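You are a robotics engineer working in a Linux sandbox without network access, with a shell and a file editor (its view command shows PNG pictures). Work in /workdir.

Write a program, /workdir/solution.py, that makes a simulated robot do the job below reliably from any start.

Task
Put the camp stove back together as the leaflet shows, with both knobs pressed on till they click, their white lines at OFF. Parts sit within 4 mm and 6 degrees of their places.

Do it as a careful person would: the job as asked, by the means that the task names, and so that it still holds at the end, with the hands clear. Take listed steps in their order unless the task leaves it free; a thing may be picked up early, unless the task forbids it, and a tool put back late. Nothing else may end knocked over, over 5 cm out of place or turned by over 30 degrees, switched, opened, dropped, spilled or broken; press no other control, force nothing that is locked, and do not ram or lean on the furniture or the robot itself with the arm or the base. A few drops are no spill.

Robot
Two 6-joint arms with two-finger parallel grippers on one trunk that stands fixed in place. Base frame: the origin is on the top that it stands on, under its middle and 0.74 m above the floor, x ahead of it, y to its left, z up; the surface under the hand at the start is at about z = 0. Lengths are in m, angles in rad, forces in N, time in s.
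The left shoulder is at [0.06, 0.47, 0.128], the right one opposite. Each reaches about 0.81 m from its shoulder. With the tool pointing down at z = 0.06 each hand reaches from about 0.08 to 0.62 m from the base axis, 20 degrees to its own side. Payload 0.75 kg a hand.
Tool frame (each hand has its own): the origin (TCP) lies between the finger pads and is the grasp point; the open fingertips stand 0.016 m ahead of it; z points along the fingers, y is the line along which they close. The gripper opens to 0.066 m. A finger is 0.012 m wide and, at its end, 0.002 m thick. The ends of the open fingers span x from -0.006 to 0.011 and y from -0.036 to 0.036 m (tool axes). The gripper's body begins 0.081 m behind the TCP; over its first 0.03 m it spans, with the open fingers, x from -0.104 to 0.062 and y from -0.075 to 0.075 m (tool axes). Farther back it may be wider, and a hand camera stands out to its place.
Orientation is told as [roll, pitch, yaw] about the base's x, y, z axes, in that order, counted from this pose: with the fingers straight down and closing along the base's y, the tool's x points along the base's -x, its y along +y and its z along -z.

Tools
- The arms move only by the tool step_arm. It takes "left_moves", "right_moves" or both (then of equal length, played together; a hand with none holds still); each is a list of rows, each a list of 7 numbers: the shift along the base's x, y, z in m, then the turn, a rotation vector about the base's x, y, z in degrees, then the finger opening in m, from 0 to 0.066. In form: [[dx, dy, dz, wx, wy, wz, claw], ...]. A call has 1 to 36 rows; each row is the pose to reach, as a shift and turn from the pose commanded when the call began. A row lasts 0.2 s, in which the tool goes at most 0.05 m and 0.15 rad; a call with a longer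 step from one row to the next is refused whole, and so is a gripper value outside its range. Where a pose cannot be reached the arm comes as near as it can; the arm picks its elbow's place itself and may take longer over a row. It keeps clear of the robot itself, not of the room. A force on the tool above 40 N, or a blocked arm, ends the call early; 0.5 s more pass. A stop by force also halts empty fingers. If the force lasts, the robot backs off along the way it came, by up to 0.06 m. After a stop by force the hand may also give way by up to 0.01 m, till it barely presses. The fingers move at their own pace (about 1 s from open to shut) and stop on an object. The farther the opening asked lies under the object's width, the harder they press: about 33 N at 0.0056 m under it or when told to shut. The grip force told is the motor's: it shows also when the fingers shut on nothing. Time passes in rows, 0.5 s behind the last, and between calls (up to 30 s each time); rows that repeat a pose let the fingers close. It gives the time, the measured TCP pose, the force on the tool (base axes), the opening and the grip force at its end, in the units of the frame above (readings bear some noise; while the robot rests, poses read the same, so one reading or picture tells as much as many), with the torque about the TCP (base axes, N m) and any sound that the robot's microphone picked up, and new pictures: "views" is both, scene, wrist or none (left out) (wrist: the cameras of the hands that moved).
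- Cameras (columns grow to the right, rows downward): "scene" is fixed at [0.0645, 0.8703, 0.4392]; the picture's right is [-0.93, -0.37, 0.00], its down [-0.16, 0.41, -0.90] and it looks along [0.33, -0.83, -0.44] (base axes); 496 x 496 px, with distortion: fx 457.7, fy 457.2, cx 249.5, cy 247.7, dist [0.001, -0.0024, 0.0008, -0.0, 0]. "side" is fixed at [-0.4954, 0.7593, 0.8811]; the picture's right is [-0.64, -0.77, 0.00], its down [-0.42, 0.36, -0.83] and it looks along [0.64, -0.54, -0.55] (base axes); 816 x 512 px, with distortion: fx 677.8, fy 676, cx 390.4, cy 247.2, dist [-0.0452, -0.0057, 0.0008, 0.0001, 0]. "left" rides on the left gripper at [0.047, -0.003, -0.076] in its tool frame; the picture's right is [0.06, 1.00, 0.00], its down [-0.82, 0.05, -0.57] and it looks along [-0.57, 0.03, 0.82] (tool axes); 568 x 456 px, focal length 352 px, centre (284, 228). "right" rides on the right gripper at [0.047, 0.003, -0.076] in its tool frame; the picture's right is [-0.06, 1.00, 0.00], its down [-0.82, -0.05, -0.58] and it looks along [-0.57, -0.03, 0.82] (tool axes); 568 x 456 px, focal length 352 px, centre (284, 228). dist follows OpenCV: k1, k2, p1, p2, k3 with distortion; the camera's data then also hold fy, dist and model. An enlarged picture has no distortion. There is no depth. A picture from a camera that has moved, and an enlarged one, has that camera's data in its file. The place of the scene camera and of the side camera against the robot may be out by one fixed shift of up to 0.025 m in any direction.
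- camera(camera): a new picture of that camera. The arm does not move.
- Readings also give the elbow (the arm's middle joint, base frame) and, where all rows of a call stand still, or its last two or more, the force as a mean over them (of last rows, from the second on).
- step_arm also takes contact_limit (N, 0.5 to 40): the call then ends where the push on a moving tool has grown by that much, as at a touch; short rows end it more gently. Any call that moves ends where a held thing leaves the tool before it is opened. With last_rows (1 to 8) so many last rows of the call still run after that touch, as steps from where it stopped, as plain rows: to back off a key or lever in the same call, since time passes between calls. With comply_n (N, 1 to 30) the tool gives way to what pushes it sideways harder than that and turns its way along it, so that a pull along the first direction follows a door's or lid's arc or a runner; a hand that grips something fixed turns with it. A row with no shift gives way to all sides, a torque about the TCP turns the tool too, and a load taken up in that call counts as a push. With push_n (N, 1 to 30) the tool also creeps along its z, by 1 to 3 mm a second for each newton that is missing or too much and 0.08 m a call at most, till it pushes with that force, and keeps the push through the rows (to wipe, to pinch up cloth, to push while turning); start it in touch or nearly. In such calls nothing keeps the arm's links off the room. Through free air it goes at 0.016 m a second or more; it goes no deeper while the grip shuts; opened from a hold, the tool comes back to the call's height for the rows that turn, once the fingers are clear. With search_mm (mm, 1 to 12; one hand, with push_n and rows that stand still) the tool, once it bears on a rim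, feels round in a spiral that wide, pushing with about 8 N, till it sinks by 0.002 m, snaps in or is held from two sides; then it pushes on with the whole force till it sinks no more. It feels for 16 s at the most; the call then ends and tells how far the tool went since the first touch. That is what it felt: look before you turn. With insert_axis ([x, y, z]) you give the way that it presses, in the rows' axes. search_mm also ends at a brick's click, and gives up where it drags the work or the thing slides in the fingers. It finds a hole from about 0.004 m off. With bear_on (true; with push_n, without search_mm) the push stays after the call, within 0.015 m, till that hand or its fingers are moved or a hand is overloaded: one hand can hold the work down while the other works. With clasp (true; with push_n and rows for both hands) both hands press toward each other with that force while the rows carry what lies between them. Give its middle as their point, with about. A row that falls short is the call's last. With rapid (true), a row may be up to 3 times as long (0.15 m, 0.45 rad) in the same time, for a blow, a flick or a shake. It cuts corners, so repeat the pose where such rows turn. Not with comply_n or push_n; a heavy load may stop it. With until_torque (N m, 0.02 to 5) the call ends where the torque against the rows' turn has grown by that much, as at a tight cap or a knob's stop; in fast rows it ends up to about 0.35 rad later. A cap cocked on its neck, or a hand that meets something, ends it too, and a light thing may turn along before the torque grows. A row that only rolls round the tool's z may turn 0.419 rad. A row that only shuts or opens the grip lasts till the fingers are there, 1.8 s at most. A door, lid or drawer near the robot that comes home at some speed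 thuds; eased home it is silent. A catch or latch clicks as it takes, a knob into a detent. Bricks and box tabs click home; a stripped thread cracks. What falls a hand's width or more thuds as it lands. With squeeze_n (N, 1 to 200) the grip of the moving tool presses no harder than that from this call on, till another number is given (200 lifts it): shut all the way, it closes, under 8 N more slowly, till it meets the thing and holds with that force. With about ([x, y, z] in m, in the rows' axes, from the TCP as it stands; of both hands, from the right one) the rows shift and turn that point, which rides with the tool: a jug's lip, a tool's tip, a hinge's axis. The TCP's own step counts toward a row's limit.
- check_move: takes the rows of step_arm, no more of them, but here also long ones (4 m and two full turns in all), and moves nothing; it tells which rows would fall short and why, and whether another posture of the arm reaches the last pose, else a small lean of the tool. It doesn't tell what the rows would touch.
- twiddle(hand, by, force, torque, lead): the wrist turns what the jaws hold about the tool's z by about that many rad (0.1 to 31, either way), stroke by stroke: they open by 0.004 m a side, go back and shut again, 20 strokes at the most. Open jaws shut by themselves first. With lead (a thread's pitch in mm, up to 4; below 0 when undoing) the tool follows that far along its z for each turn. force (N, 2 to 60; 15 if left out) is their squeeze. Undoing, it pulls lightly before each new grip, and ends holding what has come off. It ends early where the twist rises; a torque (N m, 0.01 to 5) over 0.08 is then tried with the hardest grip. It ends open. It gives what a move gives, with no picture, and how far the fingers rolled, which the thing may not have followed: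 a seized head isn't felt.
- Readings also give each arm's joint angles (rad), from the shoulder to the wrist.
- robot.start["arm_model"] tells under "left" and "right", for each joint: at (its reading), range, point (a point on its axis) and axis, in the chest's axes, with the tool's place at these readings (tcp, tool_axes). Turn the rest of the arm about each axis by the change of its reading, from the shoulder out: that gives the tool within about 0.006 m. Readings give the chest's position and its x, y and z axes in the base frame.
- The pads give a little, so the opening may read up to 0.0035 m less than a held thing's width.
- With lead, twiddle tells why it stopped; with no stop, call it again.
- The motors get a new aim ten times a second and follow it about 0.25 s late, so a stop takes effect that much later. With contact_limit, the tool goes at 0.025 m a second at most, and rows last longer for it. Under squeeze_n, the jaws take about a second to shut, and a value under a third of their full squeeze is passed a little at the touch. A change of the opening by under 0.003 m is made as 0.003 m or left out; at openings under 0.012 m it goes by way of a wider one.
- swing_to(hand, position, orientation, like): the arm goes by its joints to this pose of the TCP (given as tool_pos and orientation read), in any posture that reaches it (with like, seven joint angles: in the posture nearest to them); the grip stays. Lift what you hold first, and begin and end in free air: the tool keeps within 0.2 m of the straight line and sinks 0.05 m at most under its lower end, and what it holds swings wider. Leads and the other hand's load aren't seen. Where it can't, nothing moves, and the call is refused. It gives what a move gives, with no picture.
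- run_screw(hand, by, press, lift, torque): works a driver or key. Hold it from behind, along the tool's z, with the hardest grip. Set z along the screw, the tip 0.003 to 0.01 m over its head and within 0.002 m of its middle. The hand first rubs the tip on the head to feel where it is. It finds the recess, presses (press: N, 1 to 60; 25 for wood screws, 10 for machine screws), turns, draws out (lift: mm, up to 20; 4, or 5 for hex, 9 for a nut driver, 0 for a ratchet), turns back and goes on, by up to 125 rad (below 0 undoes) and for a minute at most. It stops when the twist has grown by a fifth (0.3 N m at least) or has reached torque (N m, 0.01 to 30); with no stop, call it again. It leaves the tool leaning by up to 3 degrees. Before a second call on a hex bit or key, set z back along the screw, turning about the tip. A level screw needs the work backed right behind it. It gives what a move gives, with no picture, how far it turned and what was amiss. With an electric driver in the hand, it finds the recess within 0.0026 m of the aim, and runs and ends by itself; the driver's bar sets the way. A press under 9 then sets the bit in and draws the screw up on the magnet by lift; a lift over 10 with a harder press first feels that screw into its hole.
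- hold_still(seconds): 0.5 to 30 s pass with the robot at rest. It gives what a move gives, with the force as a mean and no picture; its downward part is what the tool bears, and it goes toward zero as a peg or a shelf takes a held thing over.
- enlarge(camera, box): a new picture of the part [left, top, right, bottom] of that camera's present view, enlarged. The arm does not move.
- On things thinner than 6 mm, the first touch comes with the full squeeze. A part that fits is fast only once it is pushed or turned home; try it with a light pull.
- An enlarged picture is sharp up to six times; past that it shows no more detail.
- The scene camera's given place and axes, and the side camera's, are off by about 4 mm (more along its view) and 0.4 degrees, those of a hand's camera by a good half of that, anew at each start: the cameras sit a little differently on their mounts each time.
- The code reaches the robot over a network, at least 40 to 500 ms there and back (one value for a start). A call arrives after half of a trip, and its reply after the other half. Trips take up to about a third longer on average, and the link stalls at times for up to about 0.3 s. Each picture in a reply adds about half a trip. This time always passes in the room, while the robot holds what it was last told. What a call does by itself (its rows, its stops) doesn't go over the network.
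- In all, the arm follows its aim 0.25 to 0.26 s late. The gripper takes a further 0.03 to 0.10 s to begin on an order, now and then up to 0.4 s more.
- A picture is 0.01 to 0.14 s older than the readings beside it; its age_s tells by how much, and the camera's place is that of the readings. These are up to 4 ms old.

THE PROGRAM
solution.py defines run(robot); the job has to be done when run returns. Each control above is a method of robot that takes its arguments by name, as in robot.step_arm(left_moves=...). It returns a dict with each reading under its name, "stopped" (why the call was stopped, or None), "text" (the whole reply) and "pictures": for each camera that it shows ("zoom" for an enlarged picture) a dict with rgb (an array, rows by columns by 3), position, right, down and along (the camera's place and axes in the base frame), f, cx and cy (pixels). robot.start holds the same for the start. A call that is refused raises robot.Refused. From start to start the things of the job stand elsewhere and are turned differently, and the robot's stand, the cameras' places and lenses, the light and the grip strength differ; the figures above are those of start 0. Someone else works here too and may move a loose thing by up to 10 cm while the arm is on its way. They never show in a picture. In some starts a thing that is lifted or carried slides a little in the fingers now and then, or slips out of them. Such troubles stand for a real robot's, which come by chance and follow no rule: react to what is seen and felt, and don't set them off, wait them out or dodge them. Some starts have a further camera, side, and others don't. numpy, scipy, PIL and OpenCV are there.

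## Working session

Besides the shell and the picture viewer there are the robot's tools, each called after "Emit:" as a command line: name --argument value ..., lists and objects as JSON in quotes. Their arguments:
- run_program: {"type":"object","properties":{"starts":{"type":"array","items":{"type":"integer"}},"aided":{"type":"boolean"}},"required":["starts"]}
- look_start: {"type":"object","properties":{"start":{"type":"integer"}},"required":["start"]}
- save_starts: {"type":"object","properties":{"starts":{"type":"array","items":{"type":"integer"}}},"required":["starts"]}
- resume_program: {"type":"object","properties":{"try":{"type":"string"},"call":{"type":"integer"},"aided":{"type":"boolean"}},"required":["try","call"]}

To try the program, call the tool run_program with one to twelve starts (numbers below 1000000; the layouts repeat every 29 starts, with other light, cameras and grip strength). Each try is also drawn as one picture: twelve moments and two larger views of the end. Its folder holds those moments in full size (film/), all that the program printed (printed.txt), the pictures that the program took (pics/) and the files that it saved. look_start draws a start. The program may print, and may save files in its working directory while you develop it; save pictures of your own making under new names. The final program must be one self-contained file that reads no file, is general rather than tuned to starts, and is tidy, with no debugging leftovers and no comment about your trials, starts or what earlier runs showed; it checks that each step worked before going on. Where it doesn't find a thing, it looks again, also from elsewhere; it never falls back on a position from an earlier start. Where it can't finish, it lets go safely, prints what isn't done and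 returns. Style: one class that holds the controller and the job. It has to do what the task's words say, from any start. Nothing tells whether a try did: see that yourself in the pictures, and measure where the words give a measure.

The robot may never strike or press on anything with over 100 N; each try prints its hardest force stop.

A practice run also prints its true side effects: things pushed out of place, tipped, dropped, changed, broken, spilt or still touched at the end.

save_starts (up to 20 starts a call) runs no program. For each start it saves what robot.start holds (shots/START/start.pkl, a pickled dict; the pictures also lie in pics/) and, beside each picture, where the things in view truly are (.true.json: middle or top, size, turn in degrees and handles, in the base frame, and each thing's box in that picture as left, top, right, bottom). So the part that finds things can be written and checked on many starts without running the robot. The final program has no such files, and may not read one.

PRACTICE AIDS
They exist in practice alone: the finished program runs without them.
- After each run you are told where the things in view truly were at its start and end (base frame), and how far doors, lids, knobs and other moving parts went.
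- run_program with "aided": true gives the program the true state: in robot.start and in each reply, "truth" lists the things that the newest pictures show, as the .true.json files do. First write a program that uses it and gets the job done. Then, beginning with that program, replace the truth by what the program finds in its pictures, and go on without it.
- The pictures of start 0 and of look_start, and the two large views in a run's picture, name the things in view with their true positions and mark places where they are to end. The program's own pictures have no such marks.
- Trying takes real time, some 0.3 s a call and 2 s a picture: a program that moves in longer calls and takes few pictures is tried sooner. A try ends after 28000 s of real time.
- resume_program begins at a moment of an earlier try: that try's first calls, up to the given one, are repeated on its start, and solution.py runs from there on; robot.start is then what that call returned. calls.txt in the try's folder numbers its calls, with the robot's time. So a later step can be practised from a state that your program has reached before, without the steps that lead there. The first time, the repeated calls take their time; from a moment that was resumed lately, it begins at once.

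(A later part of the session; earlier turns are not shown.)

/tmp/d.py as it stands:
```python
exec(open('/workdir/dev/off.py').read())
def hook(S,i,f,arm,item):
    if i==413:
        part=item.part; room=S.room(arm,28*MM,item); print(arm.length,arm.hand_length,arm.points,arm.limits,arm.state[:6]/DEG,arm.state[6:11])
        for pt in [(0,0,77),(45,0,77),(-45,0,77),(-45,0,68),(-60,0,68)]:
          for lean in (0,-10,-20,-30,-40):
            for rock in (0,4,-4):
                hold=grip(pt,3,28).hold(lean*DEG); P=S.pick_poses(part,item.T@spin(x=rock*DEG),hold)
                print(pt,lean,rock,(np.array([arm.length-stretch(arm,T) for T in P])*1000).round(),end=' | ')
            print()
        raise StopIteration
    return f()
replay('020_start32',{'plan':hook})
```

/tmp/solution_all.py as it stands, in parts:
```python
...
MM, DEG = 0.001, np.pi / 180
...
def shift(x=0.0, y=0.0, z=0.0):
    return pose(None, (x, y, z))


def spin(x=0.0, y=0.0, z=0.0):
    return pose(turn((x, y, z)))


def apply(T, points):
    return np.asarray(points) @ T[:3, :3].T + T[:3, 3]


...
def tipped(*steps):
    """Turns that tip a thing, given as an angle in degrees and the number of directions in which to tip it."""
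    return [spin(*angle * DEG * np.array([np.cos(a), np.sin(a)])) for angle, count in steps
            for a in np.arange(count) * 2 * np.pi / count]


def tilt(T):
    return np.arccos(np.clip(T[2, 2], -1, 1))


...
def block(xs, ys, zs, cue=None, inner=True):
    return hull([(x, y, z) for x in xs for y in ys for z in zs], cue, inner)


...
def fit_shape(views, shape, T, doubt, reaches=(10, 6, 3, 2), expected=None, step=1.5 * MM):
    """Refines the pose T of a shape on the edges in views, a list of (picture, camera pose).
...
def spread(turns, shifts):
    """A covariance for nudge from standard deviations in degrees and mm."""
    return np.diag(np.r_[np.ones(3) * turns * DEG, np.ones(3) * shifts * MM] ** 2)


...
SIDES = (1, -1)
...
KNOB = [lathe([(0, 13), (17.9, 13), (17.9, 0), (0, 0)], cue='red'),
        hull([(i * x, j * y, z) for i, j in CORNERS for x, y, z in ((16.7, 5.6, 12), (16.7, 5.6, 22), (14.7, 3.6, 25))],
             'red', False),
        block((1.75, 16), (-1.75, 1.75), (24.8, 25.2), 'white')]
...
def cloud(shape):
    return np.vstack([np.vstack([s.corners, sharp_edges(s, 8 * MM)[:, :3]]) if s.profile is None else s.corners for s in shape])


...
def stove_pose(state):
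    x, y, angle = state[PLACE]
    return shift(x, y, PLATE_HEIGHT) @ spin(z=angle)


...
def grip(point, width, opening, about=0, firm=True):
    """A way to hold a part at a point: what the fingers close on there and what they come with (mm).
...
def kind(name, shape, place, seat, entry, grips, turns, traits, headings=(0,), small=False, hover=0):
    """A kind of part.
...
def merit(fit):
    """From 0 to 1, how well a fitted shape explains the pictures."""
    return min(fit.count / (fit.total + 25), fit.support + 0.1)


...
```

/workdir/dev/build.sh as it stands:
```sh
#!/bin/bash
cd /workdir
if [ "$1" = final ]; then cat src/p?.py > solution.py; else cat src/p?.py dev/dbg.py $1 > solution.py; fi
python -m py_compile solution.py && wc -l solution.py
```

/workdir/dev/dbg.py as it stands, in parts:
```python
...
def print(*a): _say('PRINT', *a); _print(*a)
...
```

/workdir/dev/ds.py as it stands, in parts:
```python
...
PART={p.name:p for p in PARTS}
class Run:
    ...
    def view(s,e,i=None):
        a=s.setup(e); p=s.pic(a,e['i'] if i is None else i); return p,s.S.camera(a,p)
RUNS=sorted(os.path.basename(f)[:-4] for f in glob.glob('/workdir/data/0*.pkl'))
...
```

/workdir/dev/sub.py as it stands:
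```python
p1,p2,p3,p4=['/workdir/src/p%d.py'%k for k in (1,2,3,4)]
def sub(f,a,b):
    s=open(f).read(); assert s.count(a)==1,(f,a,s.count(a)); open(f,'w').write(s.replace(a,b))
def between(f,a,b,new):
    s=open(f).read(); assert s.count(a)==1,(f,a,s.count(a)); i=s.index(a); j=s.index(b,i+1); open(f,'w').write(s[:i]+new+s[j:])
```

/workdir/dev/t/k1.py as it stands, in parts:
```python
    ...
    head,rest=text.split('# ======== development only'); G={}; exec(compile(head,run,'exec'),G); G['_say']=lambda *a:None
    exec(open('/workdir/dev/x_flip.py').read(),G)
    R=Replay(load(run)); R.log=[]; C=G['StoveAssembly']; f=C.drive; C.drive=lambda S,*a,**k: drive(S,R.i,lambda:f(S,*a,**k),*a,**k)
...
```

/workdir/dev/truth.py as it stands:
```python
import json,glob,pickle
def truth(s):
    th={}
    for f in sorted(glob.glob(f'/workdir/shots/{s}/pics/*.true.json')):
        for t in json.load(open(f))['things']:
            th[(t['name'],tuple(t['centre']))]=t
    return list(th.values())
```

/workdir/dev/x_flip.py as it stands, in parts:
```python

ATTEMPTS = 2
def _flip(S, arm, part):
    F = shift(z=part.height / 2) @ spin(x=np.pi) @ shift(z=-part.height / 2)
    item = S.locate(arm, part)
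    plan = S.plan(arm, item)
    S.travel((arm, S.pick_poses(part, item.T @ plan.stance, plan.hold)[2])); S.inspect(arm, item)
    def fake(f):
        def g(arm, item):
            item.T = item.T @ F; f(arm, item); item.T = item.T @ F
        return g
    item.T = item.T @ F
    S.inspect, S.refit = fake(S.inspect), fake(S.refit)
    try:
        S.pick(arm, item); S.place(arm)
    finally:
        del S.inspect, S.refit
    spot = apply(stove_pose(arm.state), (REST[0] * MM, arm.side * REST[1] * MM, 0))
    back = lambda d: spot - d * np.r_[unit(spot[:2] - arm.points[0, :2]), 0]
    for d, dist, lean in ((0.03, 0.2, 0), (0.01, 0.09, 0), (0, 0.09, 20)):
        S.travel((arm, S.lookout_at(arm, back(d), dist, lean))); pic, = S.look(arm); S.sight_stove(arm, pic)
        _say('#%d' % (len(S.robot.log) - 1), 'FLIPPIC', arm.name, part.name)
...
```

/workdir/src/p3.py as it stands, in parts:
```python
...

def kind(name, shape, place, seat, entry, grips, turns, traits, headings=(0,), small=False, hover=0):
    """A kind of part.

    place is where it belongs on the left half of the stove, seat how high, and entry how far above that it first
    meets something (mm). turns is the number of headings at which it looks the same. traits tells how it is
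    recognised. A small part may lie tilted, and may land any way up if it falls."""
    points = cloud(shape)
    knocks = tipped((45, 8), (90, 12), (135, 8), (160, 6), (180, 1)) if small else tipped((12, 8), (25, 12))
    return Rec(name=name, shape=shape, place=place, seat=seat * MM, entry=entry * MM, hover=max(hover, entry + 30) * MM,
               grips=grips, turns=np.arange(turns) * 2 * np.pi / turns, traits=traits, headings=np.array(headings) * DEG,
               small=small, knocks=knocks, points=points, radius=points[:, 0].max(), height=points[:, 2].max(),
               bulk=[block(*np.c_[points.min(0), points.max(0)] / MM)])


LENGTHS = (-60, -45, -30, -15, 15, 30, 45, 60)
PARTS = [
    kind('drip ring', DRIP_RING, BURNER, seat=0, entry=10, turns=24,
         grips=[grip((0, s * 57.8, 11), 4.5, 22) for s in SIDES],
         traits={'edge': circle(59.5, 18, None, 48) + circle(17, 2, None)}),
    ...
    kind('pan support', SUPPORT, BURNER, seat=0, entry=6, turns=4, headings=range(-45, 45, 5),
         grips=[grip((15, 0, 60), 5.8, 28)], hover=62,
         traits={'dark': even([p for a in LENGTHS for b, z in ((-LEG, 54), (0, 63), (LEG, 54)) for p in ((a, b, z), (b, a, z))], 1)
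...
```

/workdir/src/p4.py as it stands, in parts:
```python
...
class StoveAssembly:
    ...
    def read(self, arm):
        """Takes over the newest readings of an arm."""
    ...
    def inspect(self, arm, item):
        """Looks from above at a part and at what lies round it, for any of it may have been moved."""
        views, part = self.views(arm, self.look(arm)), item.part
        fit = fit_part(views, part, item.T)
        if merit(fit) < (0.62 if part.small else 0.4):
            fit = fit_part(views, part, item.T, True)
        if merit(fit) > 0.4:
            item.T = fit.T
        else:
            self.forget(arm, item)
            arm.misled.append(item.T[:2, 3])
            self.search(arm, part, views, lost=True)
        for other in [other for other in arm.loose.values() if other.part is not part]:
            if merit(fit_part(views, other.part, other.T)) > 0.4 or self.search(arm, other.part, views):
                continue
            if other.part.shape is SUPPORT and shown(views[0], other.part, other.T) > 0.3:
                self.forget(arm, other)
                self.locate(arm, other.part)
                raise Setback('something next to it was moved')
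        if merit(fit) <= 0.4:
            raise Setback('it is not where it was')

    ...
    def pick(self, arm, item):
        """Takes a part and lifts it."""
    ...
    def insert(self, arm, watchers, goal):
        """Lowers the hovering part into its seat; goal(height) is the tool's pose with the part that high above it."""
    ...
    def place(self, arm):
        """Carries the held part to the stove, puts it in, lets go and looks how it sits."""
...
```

```bash
cd /workdir; for r in 020_start39:445 020_start43:385 021_start52:398; do run=${r%:*}; c=${r#*:}; grep 'search .* wind' runs/$run/trace.txt | cut -c1-150; grep -A9 -m1 "^#$c " runs/$run/trace.txt | cut -c1-170; echo; done; python - <<'E'
import sys; sys.path.insert(0,'/workdir/dev')
from truth import truth
for s in (39,43,52):
    print(s,[(t['centre'],t.get('turn_deg',t.get('turn'))) for t in truth(s%29) if 'shield' in t['name']])
E
```

```text
#16 t28 search left wind shield [599.3 313.9   4.9] tilt 1 head 89
#16 t28 search right wind shield [ 598.  -404.7    3.4] tilt 0 head 90
#441 t622 search right wind shield False
#443 t624 search right wind shield [ 596.6 -381.6    7.6] tilt 5 head 90
#445 t628 refit m0.50 [ 597.2 -382.1    6.2] tilt 5 head 90
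#445 t628 plan right wind shield w3 lean -0 pick 90 place 0
#448 t634 refit m0.54 [ 597.7 -383.1    5.2] tilt 5 head 90
#457 t643 approach short -2.3 aside 0.2
#461 t651 measure_held True m0.90 w2.3 rot[0. 0. 0.] pos[-24.9   0.  -86.9] off rot[-2.7  1.1  0.4] pos[-23.2  -2.4  62.8]
#466 t657 approach short -0.8 aside 0.4
#467 t658 measure_held True m0.90 w2.3 rot[ 0.  -0.1  0. ] pos[-24.4   0.  -87. ] off rot[-0.3  0.3  0.1] pos[ 0.8 -0.2 43.8]
#469 t660 approach short 0.8 aside 0.6
#472 t663 measure_held True m0.90 w2.3 rot[ 0.  -0.1  0. ] pos[-24.5   0.  -87.4] off rot[-0.3  0.2  0. ] pos[-0.4  0.3 25.5]
#476 t668 approach short -0.6 aside 0.8

#16 t23 search left wind shield [595.2 390.5   4.8] tilt 0 head 93
#16 t23 search right wind shield [ 605.1 -364.4    4.8] tilt 0 head 89
#385 t442 refit m0.69 [593.5 384.9   6.1] tilt 0 head 92
#389 t445 approach short 0.1 aside 0.7
#393 t452 measure_held True m0.87 w2.2 rot[ 0. 10.  0.] pos[-18.1   0.  -89.2] off rot[ 3.1  1.  -0. ] pos[-1.   6.6 64.4]
#397 t455 approach short 0.0 aside 0.8
#398 t456 measure_held True m0.87 w2.2 rot[0.  9.9 0. ] pos[-18.5   0.  -89.6] off rot[-0.2 -0.6 -0.4] pos[ 0.  -0.7 44.4]
#402 t459 approach short -0.8 aside 0.3
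#405 t462 measure_held True m0.90 w2.2 rot[ 0. 10.  0.] pos[-18.5   0.  -89.9] off rot[-0.5 -0.8 -0.2] pos[-0.5  0.5 26.3]
#411 t467 approach short -1.7 aside 0.1
#413 t468 measure_held True m0.85 w2.2 rot[0.  9.8 0. ] pos[-18.4   0.  -90.1] off rot[ 0.  -0.   0.1] pos[-0.5 -0.3 -0.4]
#417 placed rot[ 0.  -1.5  0. ] pos[ 1.1  0.  -1.3] 0.7

#16 t30 search left wind shield [607.3 335.8   5.3] tilt 1 head 89
#16 t30 search right wind shield [ 604.7 -426.6    4.5] tilt 1 head 87
#398 t576 refit m0.58 [606.9 339.6   6.5] tilt 0 head 89
#402 t581 approach short 0.2 aside 0.4
#406 t590 measure_held True seen++ m0.91 w2.2 rot[ 0.  10.2  0. ] pos[-16.1   0.  -89.2] off rot[3.2 1.2 0.2] pos[ 0.7  6.2 64.8]
#410 t595 approach short 0.7 aside 1.0
#411 t596 measure_held True seen++ m0.90 w2.2 rot[ 0.  10.3  0. ] pos[-16.6   0.  -89.4] off rot[-0.4 -0.  -0.2] pos[-0.2  0.8 45.2]
#420 t606 approach short -2.1 aside 1.2
#423 t609 measure_held True seen++ m0.90 w2.2 rot[ 0.  10.3  0. ] pos[-16.3   0.  -89.9] off rot[0.6 0.6 0.3] pos[-0.  -0.  27.5]
#428 t615 approach short -1.3 aside 0.5
#430 t617 measure_held True seen-+ m0.84 w2.2 rot[ 0.  10.3  0. ] pos[-16.4   0.  -90.2] off rot[0.1 0.  0.1] pos[-0.5 -0.4 -1. ]
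#434 placed rot[-0.  -0.1  0. ] pos[-0.4  0.  -2.1] 0.86

39 [([0.596, 0.326, 0.056], None), ([0.596, -0.404, 0.056], None)]
43 [([0.588, 0.4, 0.056], None), ([0.601, -0.36, 0.056], None)]
52 [([0.611, 0.339, 0.056], None), ([0.607, -0.415, 0.056], None)]
```

```bash
cd /workdir; cat > dev/t/f11.py <<'E'
exec(open('/workdir/dev/ds.py').read())
import re
part=PART['wind shield']
def variant(v,T,extra):
    doubt=spread((4,1.5,4),6); close=norm((v[1]-T)[:3,3])<.2+part.radius; reaches=(18,12,5,3) if close else (9,5,3)
    base=[T]+[T@shift(z=z)@spin(x=s*4*DEG)@shift(z=-z) for s in SIDES for z in (0,part.height)]
    starts=[B@shift(x=x*MM) for B in base for x in extra]
    fits=[fit_shape([v],part.shape,S,doubt,reaches,step=2.5*MM) for S in starts]
    b=max(fits,key=lambda f:merit(f)-min(.1*tilt(f.T),.05))
    return fit_shape([v],part.shape,b.T,doubt,(3,2))
for run in RUNS[:-2]:
    R=Run(run); s=int(run.split('start')[1]); tr=truth(s%29); st=[t for t in tr if 'camp stove' in t['name']][0]
    for e in R.E:
        if e['what'] in('refit','inspect') and e['part']=='wind shield' and (e['i'],e['arm']) in R.looks:
            v=R.view(R.looks[e['i'],e['arm']]); a=R.arms[e['arm']]
            W=stove_pose(a.state)@shift(-st['centre'][0]-.002,-st['centre'][1],-.06)
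            c=[apply(W,t['centre']) for t in tr if 'shield' in t['name'] and (t['centre'][1]-st['centre'][1])*a.side>0][0]
            out=[]
            for extra in ((0,),(0,-15,15)):
                f=variant(v,e['before'],extra); out.append('%s t%.0f m%.2f'%(np.round(apply(inv(f.T),c)[:2]*1000),tilt(f.T)/DEG,merit(f)))
            print(run,e['i'],e['arm'][0],'d%.2f'%norm((v[1]-e['before'])[:3,3]),'before',np.round(apply(inv(e['before']),c)[:2]*1000),'|',' | '.join(out))
E
python dev/t/f11.py
```

```text
020_start2 387 l d0.25 before [-1.  1.] | [ 0. -0.] t0 m0.80 | [ 0. -0.] t0 m0.80
020_start2 390 l d0.19 before [ 1. -0.] | [ 6. -1.] t0 m0.70 | [ 2. -1.] t0 m0.70
020_start2 424 r d0.25 before [2. 2.] | [0. 0.] t0 m0.78 | [0. 0.] t0 m0.78
020_start2 427 r d0.20 before [-0.  0.] | [-3.  3.] t5 m0.70 | [-3.  3.] t5 m0.70
020_start28 407 l d0.25 before [ 0. -0.] | [ 0. -0.] t0 m0.80 | [ 0. -0.] t0 m0.80
020_start28 410 l d0.20 before [ 0. -0.] | [1. 3.] t5 m0.75 | [1. 3.] t5 m0.75
020_start28 445 r d0.25 before [ 2. -1.] | [-0.  3.] t4 m0.78 | [-0.  3.] t4 m0.78
020_start28 451 r d0.25 before [-0.  3.] | [-0.  3.] t4 m0.78 | [-0.  3.] t4 m0.78
020_start28 454 r d0.20 before [-0.  3.] | [-3.  6.] t1 m0.79 | [-3.  6.] t1 m0.79
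020_start32 371 l d0.25 before [-4. -2.] | [ 0. -1.] t0 m0.79 | [ 0. -1.] t0 m0.79
020_start32 374 l d0.20 before [ 0. -1.] | [ 2. -1.] t0 m0.74 | [ 2. -1.] t0 m0.74
020_start32 413 r d0.25 before [-2. -2.] | [-0. -1.] t0 m0.80 | [-0. -1.] t0 m0.80
020_start32 421 r d0.25 before [ 1. -1.] | [ 0. -1.] t0 m0.79 | [ 0. -1.] t0 m0.79
020_start32 429 r d0.25 before [ 1. -1.] | [-0. -1.] t0 m0.79 | [-0. -1.] t0 m0.79
020_start32 437 r d0.25 before [ 0. -1.] | [-0. -1.] t0 m0.79 | [-0. -1.] t0 m0.79
020_start32 445 r d0.25 before [ 1. -1.] | [ 0. -1.] t0 m0.80 | [ 0. -1.] t0 m0.80
020_start32 453 r d0.25 before [ 0. -1.] | [-0. -1.] t0 m0.79 | [-0. -1.] t0 m0.79
020_start32 461 r d0.25 before [ 0. -1.] | [-0. -1.] t0 m0.78 | [-0. -1.] t0 m0.78
020_start32 464 r d0.18 before [-1. -2.] | [1. 2.] t5 m0.71 | [8. 2.] t4 m0.71
020_start37 409 l d0.25 before [200. 185.] | [181. 187.] t16 m0.62 | [181. 187.] t16 m0.61
020_start37 419 l d0.25 before [202. 185.] | [199. 182.] t13 m0.59 | [182. 187.] t17 m0.61
020_start37 429 l d0.25 before [204. 184.] | [200. 182.] t12 m0.57 | [187. 186.] t15 m0.60
020_start37 439 l d0.25 before [206. 184.] | [203. 182.] t12 m0.57 | [188. 186.] t15 m0.61
020_start37 449 l d0.25 before [207. 183.] | [203. 182.] t11 m0.57 | [188. 186.] t15 m0.61
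020_start37 459 l d0.25 before [210. 183.] | [204. 183.] t11 m0.57 | [189. 187.] t15 m0.61
020_start37 469 l d0.25 before [211. 184.] | [206. 183.] t11 m0.57 | [189. 187.] t14 m0.60
020_start37 479 l d0.25 before [211. 185.] | [205. 183.] t11 m0.57 | [190. 186.] t15 m0.58
020_start37 489 l d0.25 before [211. 185.] | [205. 183.] t12 m0.56 | [190. 186.] t15 m0.61
020_start37 499 l d0.25 before [212. 185.] | [206. 182.] t11 m0.57 | [190. 187.] t15 m0.60
020_start37 509 l d0.26 before [212. 185.] | [205. 183.] t11 m0.55 | [194. 186.] t13 m0.58
020_start37 519 l d0.25 before [211. 184.] | [206. 182.] t11 m0.56 | [189. 187.] t14 m0.61
020_start39 380 l d0.25 before [-5.  2.] | [0. 1.] t0 m0.79 | [0. 1.] t0 m0.79
020_start39 383 l d0.19 before [0. 0.] | [ 3. -0.] t1 m0.65 | [ 9. -0.] t1 m0.65
020_start39 425 r d0.25 before [-1.  1.] | [-0. -1.] t0 m0.80 | [-0. -1.] t0 m0.80
020_start39 428 r d0.19 before [-0. -1.] | [-6.  2.] t5 m0.67 | [-6.  2.] t5 m0.67
020_start39 445 r d0.25 before [-24.  -5.] | [-22.  -9.] t7 m0.50 | [-1. -4.] t5 m0.80
020_start39 448 r d0.19 before [-24.  -4.] | [-23.  -4.] t4 m0.63 | [-10.  -1.] t8 m0.78
020_start43 382 l d0.25 before [-4.  3.] | [1. 1.] t0 m0.79 | [1. 1.] t0 m0.79
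020_start43 385 l d0.20 before [1. 1.] | [ 4. -2.] t4 m0.48 | [ 4. -2.] t4 m0.48
020_start43 421 r d0.25 before [1. 2.] | [-0. -2.] t0 m0.79 | [-0. -2.] t0 m0.79
020_start43 424 r d0.19 before [-2.  1.] | [-2. -1.] t2 m0.70 | [-15.  -1.] t3 m0.72
020_start45 385 l d0.25 before [ 0. -0.] | [1. 0.] t0 m0.79 | [1. 0.] t0 m0.79
020_start45 388 l d0.18 before [ 1. -0.] | [ 5. -0.] t0 m0.67 | [ 5. -0.] t0 m0.67
020_start45 423 l d0.25 before [211. 197.] | [211. 197.] t2 m0.59 | [211. 197.] t2 m0.59
020_start45 426 l d0.19 before [208. 199.] | [201. 193.] t4 m0.78 | [200. 192.] t4 m0.78
020_start45 462 r d0.25 before [-1.  4.] | [0. 0.] t0 m0.79 | [0. 0.] t0 m0.79
020_start45 465 r d0.20 before [0. 0.] | [-5.  3.] t5 m0.67 | [8. 3.] t5 m0.71
020_start46 418 l d0.24 before [-1.  0.] | [-0. -0.] t0 m0.80 | [-0. -0.] t0 m0.80
020_start46 421 l d0.19 before [-0. -0.] | [8. 3.] t5 m0.72 | [13.  1.] t2 m0.68
020_start46 456 r d0.25 before [-3. -1.] | [-0. -0.] t0 m0.79 | [-0. -0.] t0 m0.79
020_start46 459 r d0.19 before [-0. -1.] | [-7. -1.] t1 m0.75 | [-7. -1.] t1 m0.75
021_start38 550 l d0.25 before [-1.  0.] | [-0. -0.] t0 m0.79 | [-0. -0.] t0 m0.79
021_start38 553 l d0.20 before [ 0. -0.] | [0. 3.] t5 m0.67 | [0. 3.] t5 m0.67
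021_start38 595 r d0.26 before [1. 1.] | [-2. -4.] t0 m0.79 | [-2. -4.] t0 m0.79
021_start38 601 r d0.25 before [-2. -4.] | [-1. -5.] t0 m0.79 | [-1. -5.] t0 m0.79
021_start38 604 r d0.20 before [-1. -5.] | [-1. -1.] t4 m0.71 | [14.  1.] t6 m0.78
021_start42 513 l d0.25 before [ 5. -2.] | [ 0. -1.] t0 m0.80 | [ 0. -1.] t0 m0.80
021_start42 516 l d0.18 before [ 0. -1.] | [7. 2.] t4 m0.73 | [-4.  2.] t4 m0.74
021_start42 548 r d0.25 before [0. 1.] | [ 0. -1.] t0 m0.79 | [ 0. -1.] t0 m0.79
021_start42 551 r d0.19 before [ 0. -1.] | [-2.  2.] t4 m0.52 | [15.  2.] t4 m0.58
021_start47 367 l d0.25 before [-2.  3.] | [1. 0.] t0 m0.80 | [1. 0.] t0 m0.80
021_start47 370 l d0.19 before [1. 0.] | [ 6. -0.] t0 m0.77 | [ 6. -0.] t0 m0.77
021_start47 404 r d0.25 before [-0.  0.] | [ 1. -1.] t0 m0.80 | [ 1. -1.] t0 m0.80
021_start47 407 r d0.19 before [ 1. -1.] | [-0. -1.] t0 m0.53 | [-10.   0.] t1 m0.55
021_start48 416 l d0.25 before [ 1. -0.] | [ 0. -0.] t0 m0.79 | [ 0. -0.] t0 m0.79
021_start48 419 l d0.19 before [ 1. -0.] | [-0.  3.] t4 m0.64 | [-14.   3.] t4 m0.64
021_start48 453 r d0.24 before [-5. -1.] | [ 0. -1.] t0 m0.79 | [ 0. -1.] t0 m0.79
021_start48 456 r d0.19 before [ 2. -3.] | [-1. -1.] t0 m0.65 | [-5. -1.] t0 m0.66
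021_start50 447 l d0.25 before [-3.  1.] | [ 0. -0.] t0 m0.79 | [ 0. -0.] t0 m0.79
021_start50 450 l d0.19 before [ 0. -0.] | [1. 0.] t1 m0.62 | [12.  1.] t1 m0.63
021_start50 490 r d0.25 before [-1.  0.] | [ 0. -1.] t0 m0.79 | [ 0. -1.] t0 m0.79
021_start50 493 r d0.20 before [ 0. -1.] | [1. 2.] t5 m0.77 | [1. 2.] t5 m0.77
021_start51 518 l d0.24 before [ 0. -0.] | [ 0. -1.] t0 m0.80 | [ 0. -1.] t0 m0.80
021_start51 521 l d0.18 before [ 0. -1.] | [-4.  3.] t4 m0.42 | [13.  3.] t4 m0.48
021_start51 552 r d0.25 before [-3. -0.] | [-1. -2.] t0 m0.78 | [-1. -2.] t0 m0.78
021_start51 555 r d0.20 before [-1. -2.] | [-0. -1.] t1 m0.63 | [-9.  0.] t1 m0.65
021_start52 395 l d0.25 before [ 4. -1.] | [ 0. -1.] t0 m0.79 | [ 0. -1.] t0 m0.79
021_start52 398 l d0.19 before [ 0. -1.] | [-0.  2.] t3 m0.39 | [-17.   3.] t4 m0.64
021_start52 438 r d0.25 before [ 1. -1.] | [-0. -1.] t0 m0.80 | [-0. -1.] t0 m0.80
021_start52 441 r d0.19 before [-0. -1.] | [-5. -1.] t1 m0.73 | [-5. -1.] t1 m0.73
021_start53 382 l d0.25 before [ 5. -1.] | [ 0. -1.] t0 m0.79 | [ 0. -1.] t0 m0.79
021_start53 385 l d0.18 before [ 0. -1.] | [ 2. -1.] t0 m0.62 | [-15.   3.] t4 m0.72
021_start53 418 r d0.25 before [1. 1.] | [ 1. -0.] t0 m0.79 | [ 1. -0.] t0 m0.79
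021_start53 421 r d0.19 before [ 1. -0.] | [-5.  2.] t4 m0.61 | [4. 2.] t4 m0.65
021_start57 424 l d0.25 before [0. 1.] | [0. 0.] t0 m0.80 | [0. 0.] t0 m0.80
021_start57 427 l d0.19 before [1. 0.] | [ 8. -0.] t1 m0.67 | [ 8. -0.] t1 m0.67
021_start57 469 r d0.25 before [-3. -2.] | [-0. -1.] t0 m0.79 | [-0. -1.] t0 m0.79
021_start57 472 r d0.19 before [-0. -1.] | [-7. -1.] t1 m0.73 | [-7. -1.] t1 m0.73
```

```bash
cd /workdir; python - <<'E'
exec(open('/workdir/dev/sub.py').read())
between(p3,"def kind(","LENGTHS = ",'''def kind(name, shape, place, seat, entry, grips, turns, traits, headings=(0,), small=False, hover=0, sure=0.62):
    """A kind of part.

    place is where it belongs on the left half of the stove, seat how high, and entry how far above that it first
    meets something (mm). turns is the number of headings at which it looks the same. traits tells how it is
    recognised, and sure above which merit a fit is trusted. A small part may lie tilted, and may land any way up
    if it falls."""
    points = cloud(shape)
    knocks = tipped((45, 8), (90, 12), (135, 8), (160, 6), (180, 1)) if small else tipped((12, 8), (25, 12))
    return Rec(name=name, shape=shape, place=place, seat=seat * MM, entry=entry * MM, hover=max(hover, entry + 30) * MM,
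               grips=grips, turns=np.arange(turns) * 2 * np.pi / turns, traits=traits, headings=np.array(headings) * DEG,
               small=small, sure=sure, knocks=knocks, points=points, radius=points[:, 0].max(), height=points[:, 2].max(),
               bulk=[block(*np.c_[points.min(0), points.max(0)] / MM)])


''')
sub(p3,"seat=0, entry=10, turns=24,\n","seat=0, entry=10, turns=24, sure=0.4,\n")
sub(p3,"grips=[grip((15, 0, 60), 5.8, 28)], hover=62,","grips=[grip((15, 0, 60), 5.8, 28)], hover=62, sure=0.4,")
sub(p4,"if merit(fit) < (0.62 if part.small else 0.4):","if merit(fit) < part.sure:")
s=open('dev/x_flip.py').read()
s=s.replace("ATTEMPTS = 2","ATTEMPTS = 3")
s=s.replace("""    try:
        S.pick(arm, item); S.place(arm)
    finally:
        del S.inspect, S.refit
""","""    grips = part.grips
    if part.shape is KNOB: part.grips = [grip((0, 0, 17), 35.8, 52, a, firm=False) for a in range(0, 360, 30)]
    try:
        S.pick(arm, item); S.place(arm)
    except Setback:
        if part.name in arm.loose: item.T = item.T @ F
        raise
    finally:
        del S.inspect, S.refit; part.grips = grips
""")
s=s.replace("for d, dist, lean in ((0.03, 0.2, 0), (0.01, 0.09, 0), (0, 0.09, 20)):","for d, dist, lean in ():")
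open('dev/x_flip.py','w').write(s)
E
dev/build.sh dev/x_flip.py; cat dev/t/plan.py | head -40; time python dev/t/plan.py 2>&1 | tail -30
```

```text
1576 solution.py
exec(open('/workdir/dev/off.py').read())
for s in [int(a) for a in sys.argv[1:]] or STARTS:
    for S,arm,pics,parts,oks in survey_data(s):
        o=[]; t=time.time()
        for part in PARTS:
            if S.search(arm,part,S.views(arm,pics[2:])): it=arm.loose[part.name]; d=(apply(it.T,[0,0,part.height/2])-parts[part.name].c)*1000; o.append('%.0f,%.0f,%.0f t%d/%d'%(*d,tilt(it.T)/DEG,parts[part.name].t['tilt']))
            else: o.append(None)
        print(s,arm.name[0],''.join('-+'[k] for k in oks),' | '.join(map(str,o)),round(time.time()-t,1)); o=[]; t=time.time()
        for part in PARTS:
            if part.name not in arm.loose: continue
            it=arm.loose[part.name]
            try: r=S.plan(arm,it); o.append('w%.0f %.0f %.0f %.0f'%(r.style.width/MM,np.arcsin(r.hold[2,0]) / DEG, heading(it.T @ r.stance @ r.hold @ DOWN) / DEG, heading(r.target @ r.hold @ DOWN) / DEG)+' ROCK'*int(tilt(r.stance)>.01)+' REST'*int(not r.style.firm))
            except Setback as e: o.append(str(e))
            arm.loose.pop(part.name,0); arm.placed[part.name]=part
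        for a in S.arms: a.placed={}
        print('        ',' | '.join(o),round(time.time()-t,1))
7 r ++++ -2,-1,-0 t1/0 | -3,1,-1 t1/0 | -3,-3,-2 t9/3 | -1,-2,-4 t9/0 | -1,-1,-4 t0/0 | -2,-0,-3 t2/0 | -4,0,0 t0/0 1.3
         w4 -0 30 60 | w48 10 55 45 | w54 -0 45 45 | w57 -0 -87 45 | w6 -0 2 90 | w11 -10 43 180 | w3 -0 -88 0 0.6
9 l +++- -1,-0,-2 t2/0 | -1,1,-3 t9/14 | 1,-0,-2 t3/0 | 1,1,-4 t0/0 | -0,-0,-3 t0/0 | -0,0,-3 t2/0 | -3,1,2 t1/0 1.6
         w4 -0 -31 -45 | w48 30 -1 45 | w54 -0 -14 -45 | w57 -0 -52 -45 | w6 -10 1 -90 | w11 10 127 0 | w3 -0 -89 0 1.1
9 r ++++ -2,-0,1 t0/0 | -1,0,-1 t1/0 | -1,-0,-3 t0/0 | -1,-0,-4 t6/0 | -1,-0,-2 t0/0 | -1,-0,-2 t24/23 | -5,1,3 t1/0 1.7
         w4 -0 13 30 | w48 -0 44 45 | w54 -0 -2 45 | w57 10 -43 45 | w6 -0 2 0 | w36 15 85 90 REST | w3 -10 92 0 1.0
13 l +++- -0,-0,0 t2/0 | 1,-2,-3 t20/19 | 2,-3,-3 t10/0 | 1,-2,-2 t1/0 | 0,-1,-0 t0/0 | 0,-2,2 t4/0 | 8,-3,-11 t1/0 1.6
         w4 -0 -53 -60 | w48 20 -15 45 | w54 -0 -32 -45 | w57 -10 -47 -45 | w6 -10 4 -90 | w11 -10 53 180 | w3 -10 -85 0 ROCK 0.7
13 r ++++ -2,-1,-2 t2/0 | -2,-1,-5 t14/15 | -1,-1,-2 t0/0 | -1,0,-3 t14/22 | -1,-0,-3 t0/0 | -2,-0,-2 t7/0 | 0,-0,-5 t1/0 1.4
         w4 -0 39 45 | w48 20 3 0 | w54 -0 -12 45 | w57 10 63 45 | w6 -0 -0 0 | w11 10 -116 0 | w3 -10 89 0 1.1
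15 l +++- -1,0,-2 t2/0 | -3,2,-2 t5/12 | -1,1,-1 t22/0 | -3,2,-4 t1/0 | -4,1,-1 t2/0 | -2,2,-5 t0/0 | -1,1,-7 t0/0 1.6
         w4 -0 -60 -90 | w48 -10 -47 -60 | w54 10 -21 165 | w57 -10 -47 -45 | w6 -20 -0 -90 | w11 20 108 0 | w3 -10 -91 0 ROCK 1.1
15 r ++++ -2,-1,0 t0/0 | -2,-0,-0 t10/0 | -1,0,-1 t1/0 | -1,1,0 t16/21 | -0,-0,0 t0/0 | -1,-1,1 t27/24 | -1,-0,1 t0/0 1.7
         w4 -0 -0 30 | w48 -0 31 45 | w54 -0 -14 45 | w57 10 77 45 | w6 -0 -3 0 | w11 20 106 180 | w3 -0 86 0 ROCK 0.9
18 l +++- -1,-0,-3 t1/0 | -3,0,5 t10/0 | -1,1,1 t1/3 | -1,0,2 t2/0 | -1,-0,-0 t0/0 | 1,-0,1 t2/0 | 2,-0,-5 t0/0 1.5
         w4 -0 -30 -45 | w48 -0 -61 -45 | w54 -0 -17 -45 | w57 -10 -43 -45 | w6 -10 3 -90 | w11 -0 3 0 | w3 -20 -87 0 0.4
18 r ++++ -1,1,-1 t1/0 | -2,-0,0 t9/0 | -1,0,-2 t22/22 | -1,-1,-4 t6/0 | -1,-0,-3 t0/0 | -2,0,-2 t0/0 | -2,0,-3 t0/0 1.4
         w4 -0 1 30 | w48 -0 54 45 | w54 20 51 90 | w57 -0 -86 45 | w6 -0 -5 0 | w11 -0 14 180 | w3 -10 85 0 ROCK 0.8
22 l +++- -1,-1,-1 t0/0 | -1,0,-4 t2/0 | -1,1,-4 t5/0 | -1,1,-5 t1/0 | -0,-1,-3 t1/0 | -2,1,-4 t4/0 | -7,2,5 t1/0 1.2
         w4 -0 -45 -60 | w48 20 -43 -135 | w54 -0 -3 -45 | w57 -0 -57 -45 | w6 -10 2 -90 | w11 -0 2 0 | w3 -10 -88 0 0.5
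22 r +++- -1,-1,1 t0/0 | -2,0,6 t2/0 | -3,-5,-2 t1/0 | -4,-5,-4 t5/0 | -3,-5,-4 t0/0 | -4,-7,-5 t27/25 | -14,-5,9 t2/0 1.6
         w4 -0 30 45 | w48 -0 44 45 | w54 -0 2 45 | w57 -0 -40 45 | w6 -0 3 0 | w11 20 93 0 | w3 -0 92 0 0.4
25 l ++++ -2,0,-2 t1/0 | -2,1,-2 t0/0 | -2,1,-2 t2/0 | -2,-0,-2 t1/0 | -1,-0,-4 t0/0 | -2,-0,-0 t1/0 | -3,0,2 t1/0 1.5
         w4 -0 -45 -60 | w48 10 -42 -45 | w54 -0 1 -45 | w57 -0 -44 -45 | w6 -0 8 -90 | w11 -0 1 0 | w3 -10 -87 0 0.5
25 r +++- -2,-0,-0 t1/0 | -2,-1,-1 t10/11 | -1,-1,-1 t3/3 | -2,-2,-1 t0/0 | -1,-1,-2 t0/0 | -1,-1,-2 t19/17 | -1,-1,-3 t0/0 1.7
         w4 -0 15 45 | w48 10 -7 -15 | w54 -0 6 45 | w57 -0 56 45 | w6 -10 -1 90 | w36 15 70 105 REST | w3 -0 90 0 ROCK 1.0
28 l ++++ -1,-1,-3 t3/0 | -3,1,-5 t2/0 | -1,0,-4 t7/0 | -3,-0,-1 t2/0 | -0,-1,-2 t0/0 | -0,0,-3 t3/0 | -10,0,16 t3/0 1.8
         w4 -0 -15 -45 | w48 10 15 -45 | w54 -0 3 -45 | w57 -0 -59 -45 | w6 -0 -4 -90 | w11 20 -153 0 | w3 -0 -95 0 1.0
28 r ++++ -1,-0,-1 t1/0 | -2,1,-10 t4/0 | -1,-0,-0 t0/0 | -2,-1,0 t5/5 | -1,-0,-1 t0/0 | -2,1,3 t8/19 | -0,-0,-3 t0/0 1.4
         w4 -0 30 45 | w48 -0 12 45 | w54 -0 4 45 | w57 10 57 45 | w6 -0 -0 90 | w36 -0 63 90 REST | w3 -0 89 0 1.0
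real	1m4.066s
user	1m3.846s
sys	0m1.081s
```

Emit:
run_program --starts '[0,2]'

```text
start 0: the program ran to its end; ended at 1017 s after 746 calls; force stops 0; side effects: none; picture: runs/023_start0/film.png
truly, at the start (base frame, m): steel drip ring middle [0.281, 0.28, 0.017], turned 89.0 degrees; grey burner base middle [0.216, 0.382, 0.015], turned -101.0 degrees; brass flame ring middle [0.344, 0.409, 0.019], turned -91.0 degrees; black burner disc middle [0.424, 0.407, 0.018], turned -91.0 degrees; black pan support middle [0.476, 0.276, 0.042], turned -91.0 degrees; green wind shield middle [0.589, 0.314, 0.056], turned -1.0 degrees; steel drip ring middle [0.326, -0.354, 0.017], turned -93.0 degrees; grey burner base middle [0.104, -0.302, 0.01], turned -42.0 degrees; brass flame ring middle [0.229, -0.516, 0.013], turned 29.0 degrees; black burner disc middle [0.433, -0.495, 0.018], turned -93.0 degrees; black pan support middle [0.496, -0.368, 0.042], turned -93.0 degrees; green wind shield middle [0.605, -0.414, 0.056], turned -3.0 degrees; red gas knob middle [0.542, 0.409, 0.021], turned -177.0 degrees; red gas knob middle [0.532, -0.529, 0.021], turned -106.0 degrees; green camp stove middle [0.374, -0.039, 0.048], turned -90.0 degrees; left stove parts board middle [0.417, 0.317, 0.017], turned -91.0 degrees
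truly, at the end (base frame, m): steel drip ring middle [0.402, 0.06, 0.069], turned 79.0 degrees; grey burner base middle [0.402, 0.059, 0.08], turned -120.0 degrees; brass flame ring middle [0.402, 0.06, 0.092], turned -70.0 degrees; black burner disc middle [0.402, 0.059, 0.102], turned -21.0 degrees; black pan support middle [0.401, 0.059, 0.094], turned -180.0 degrees; green wind shield middle [0.588, 0.316, 0.056], turned -1.0 degrees; steel drip ring middle [0.402, -0.137, 0.069], turned -49.0 degrees; grey burner base middle [0.401, -0.137, 0.08], turned -64.0 degrees; brass flame ring middle [0.401, -0.138, 0.092], turned 64.0 degrees; black burner disc middle [0.401, -0.138, 0.102], turned -60.0 degrees; black pan support middle [0.401, -0.138, 0.094], turned -90.0 degrees; green wind shield middle [0.605, -0.414, 0.056], turned -3.0 degrees; red gas knob middle [0.279, 0.059, 0.073], turned -90.0 degrees; red gas knob middle [0.279, -0.137, 0.073], turned -90.0 degrees; left stove parts board middle [0.416, 0.318, 0.017], turned -91.0 degrees; right stove parts board middle [0.433, -0.405, 0.017], turned -93.0 degrees

start 2: the program ran to its end; ended at 1231 s after 940 calls; force stops 1, the hardest at 40 N; side effects: none; picture: runs/023_start2/film.png
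truly, at the start (base frame, m): steel drip ring middle [0.314, 0.281, 0.017], turned -90.0 degrees; grey burner base middle [0.159, 0.355, 0.01], turned 100.0 degrees; brass flame ring middle [0.284, 0.39, 0.017], turned 25.0 degrees; black burner disc middle [0.386, 0.423, 0.017], turned 171.0 degrees; black pan support middle [0.484, 0.286, 0.042], turned -90.0 degrees; green wind shield middle [0.596, 0.326, 0.056], turned 0.0 degrees; steel drip ring middle [0.314, -0.359, 0.017], turned -90.0 degrees; grey burner base middle [0.121, -0.284, 0.01], turned 85.0 degrees; brass flame ring middle [0.349, -0.494, 0.019], turned -90.0 degrees; black burner disc middle [0.59, -0.542, 0.008], turned 94.0 degrees; black pan support middle [0.484, -0.364, 0.042], turned -90.0 degrees; green wind shield middle [0.596, -0.404, 0.056], turned 0.0 degrees; red gas knob middle [0.509, 0.416, 0.021], turned -90.0 degrees; red gas knob middle [0.501, -0.512, 0.021], turned -180.0 degrees; green camp stove middle [0.374, -0.039, 0.048], turned -90.0 degrees; left stove parts board middle [0.424, 0.326, 0.017], turned -90.0 degrees
truly, at the end (base frame, m): steel drip ring middle [0.401, 0.06, 0.069], turned -102.0 degrees; grey burner base middle [0.264, -0.084, 0.07], turned 109.0 degrees; brass flame ring middle [0.395, 0.056, 0.077], turned 58.0 degrees; black burner disc middle [0.39, 0.055, 0.087], turned 175.0 degrees; black pan support middle [0.402, 0.059, 0.094], turned 180.0 degrees; green wind shield middle [0.588, 0.33, 0.056], turned 1.0 degrees; steel drip ring middle [0.403, -0.137, 0.069], turned -57.0 degrees; grey burner base middle [0.402, -0.137, 0.08], turned 65.0 degrees; brass flame ring middle [0.402, -0.136, 0.092], turned 174.0 degrees; black burner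 disc middle [0.402, -0.135, 0.102], turned 80.0 degrees; black pan support middle [0.403, -0.137, 0.094], turned -90.0 degrees; green wind shield middle [0.597, -0.406, 0.056], turned 0.0 degrees; red gas knob middle [0.315, -0.023, 0.073], turned -45.0 degrees; red gas knob middle [0.261, -0.084, 0.089], turned 122.0 degrees; left stove parts board middle [0.418, 0.328, 0.017], turned -89.0 degrees; green camp stove middle [0.374, -0.039, 0.048], turned -90.0 degrees
```

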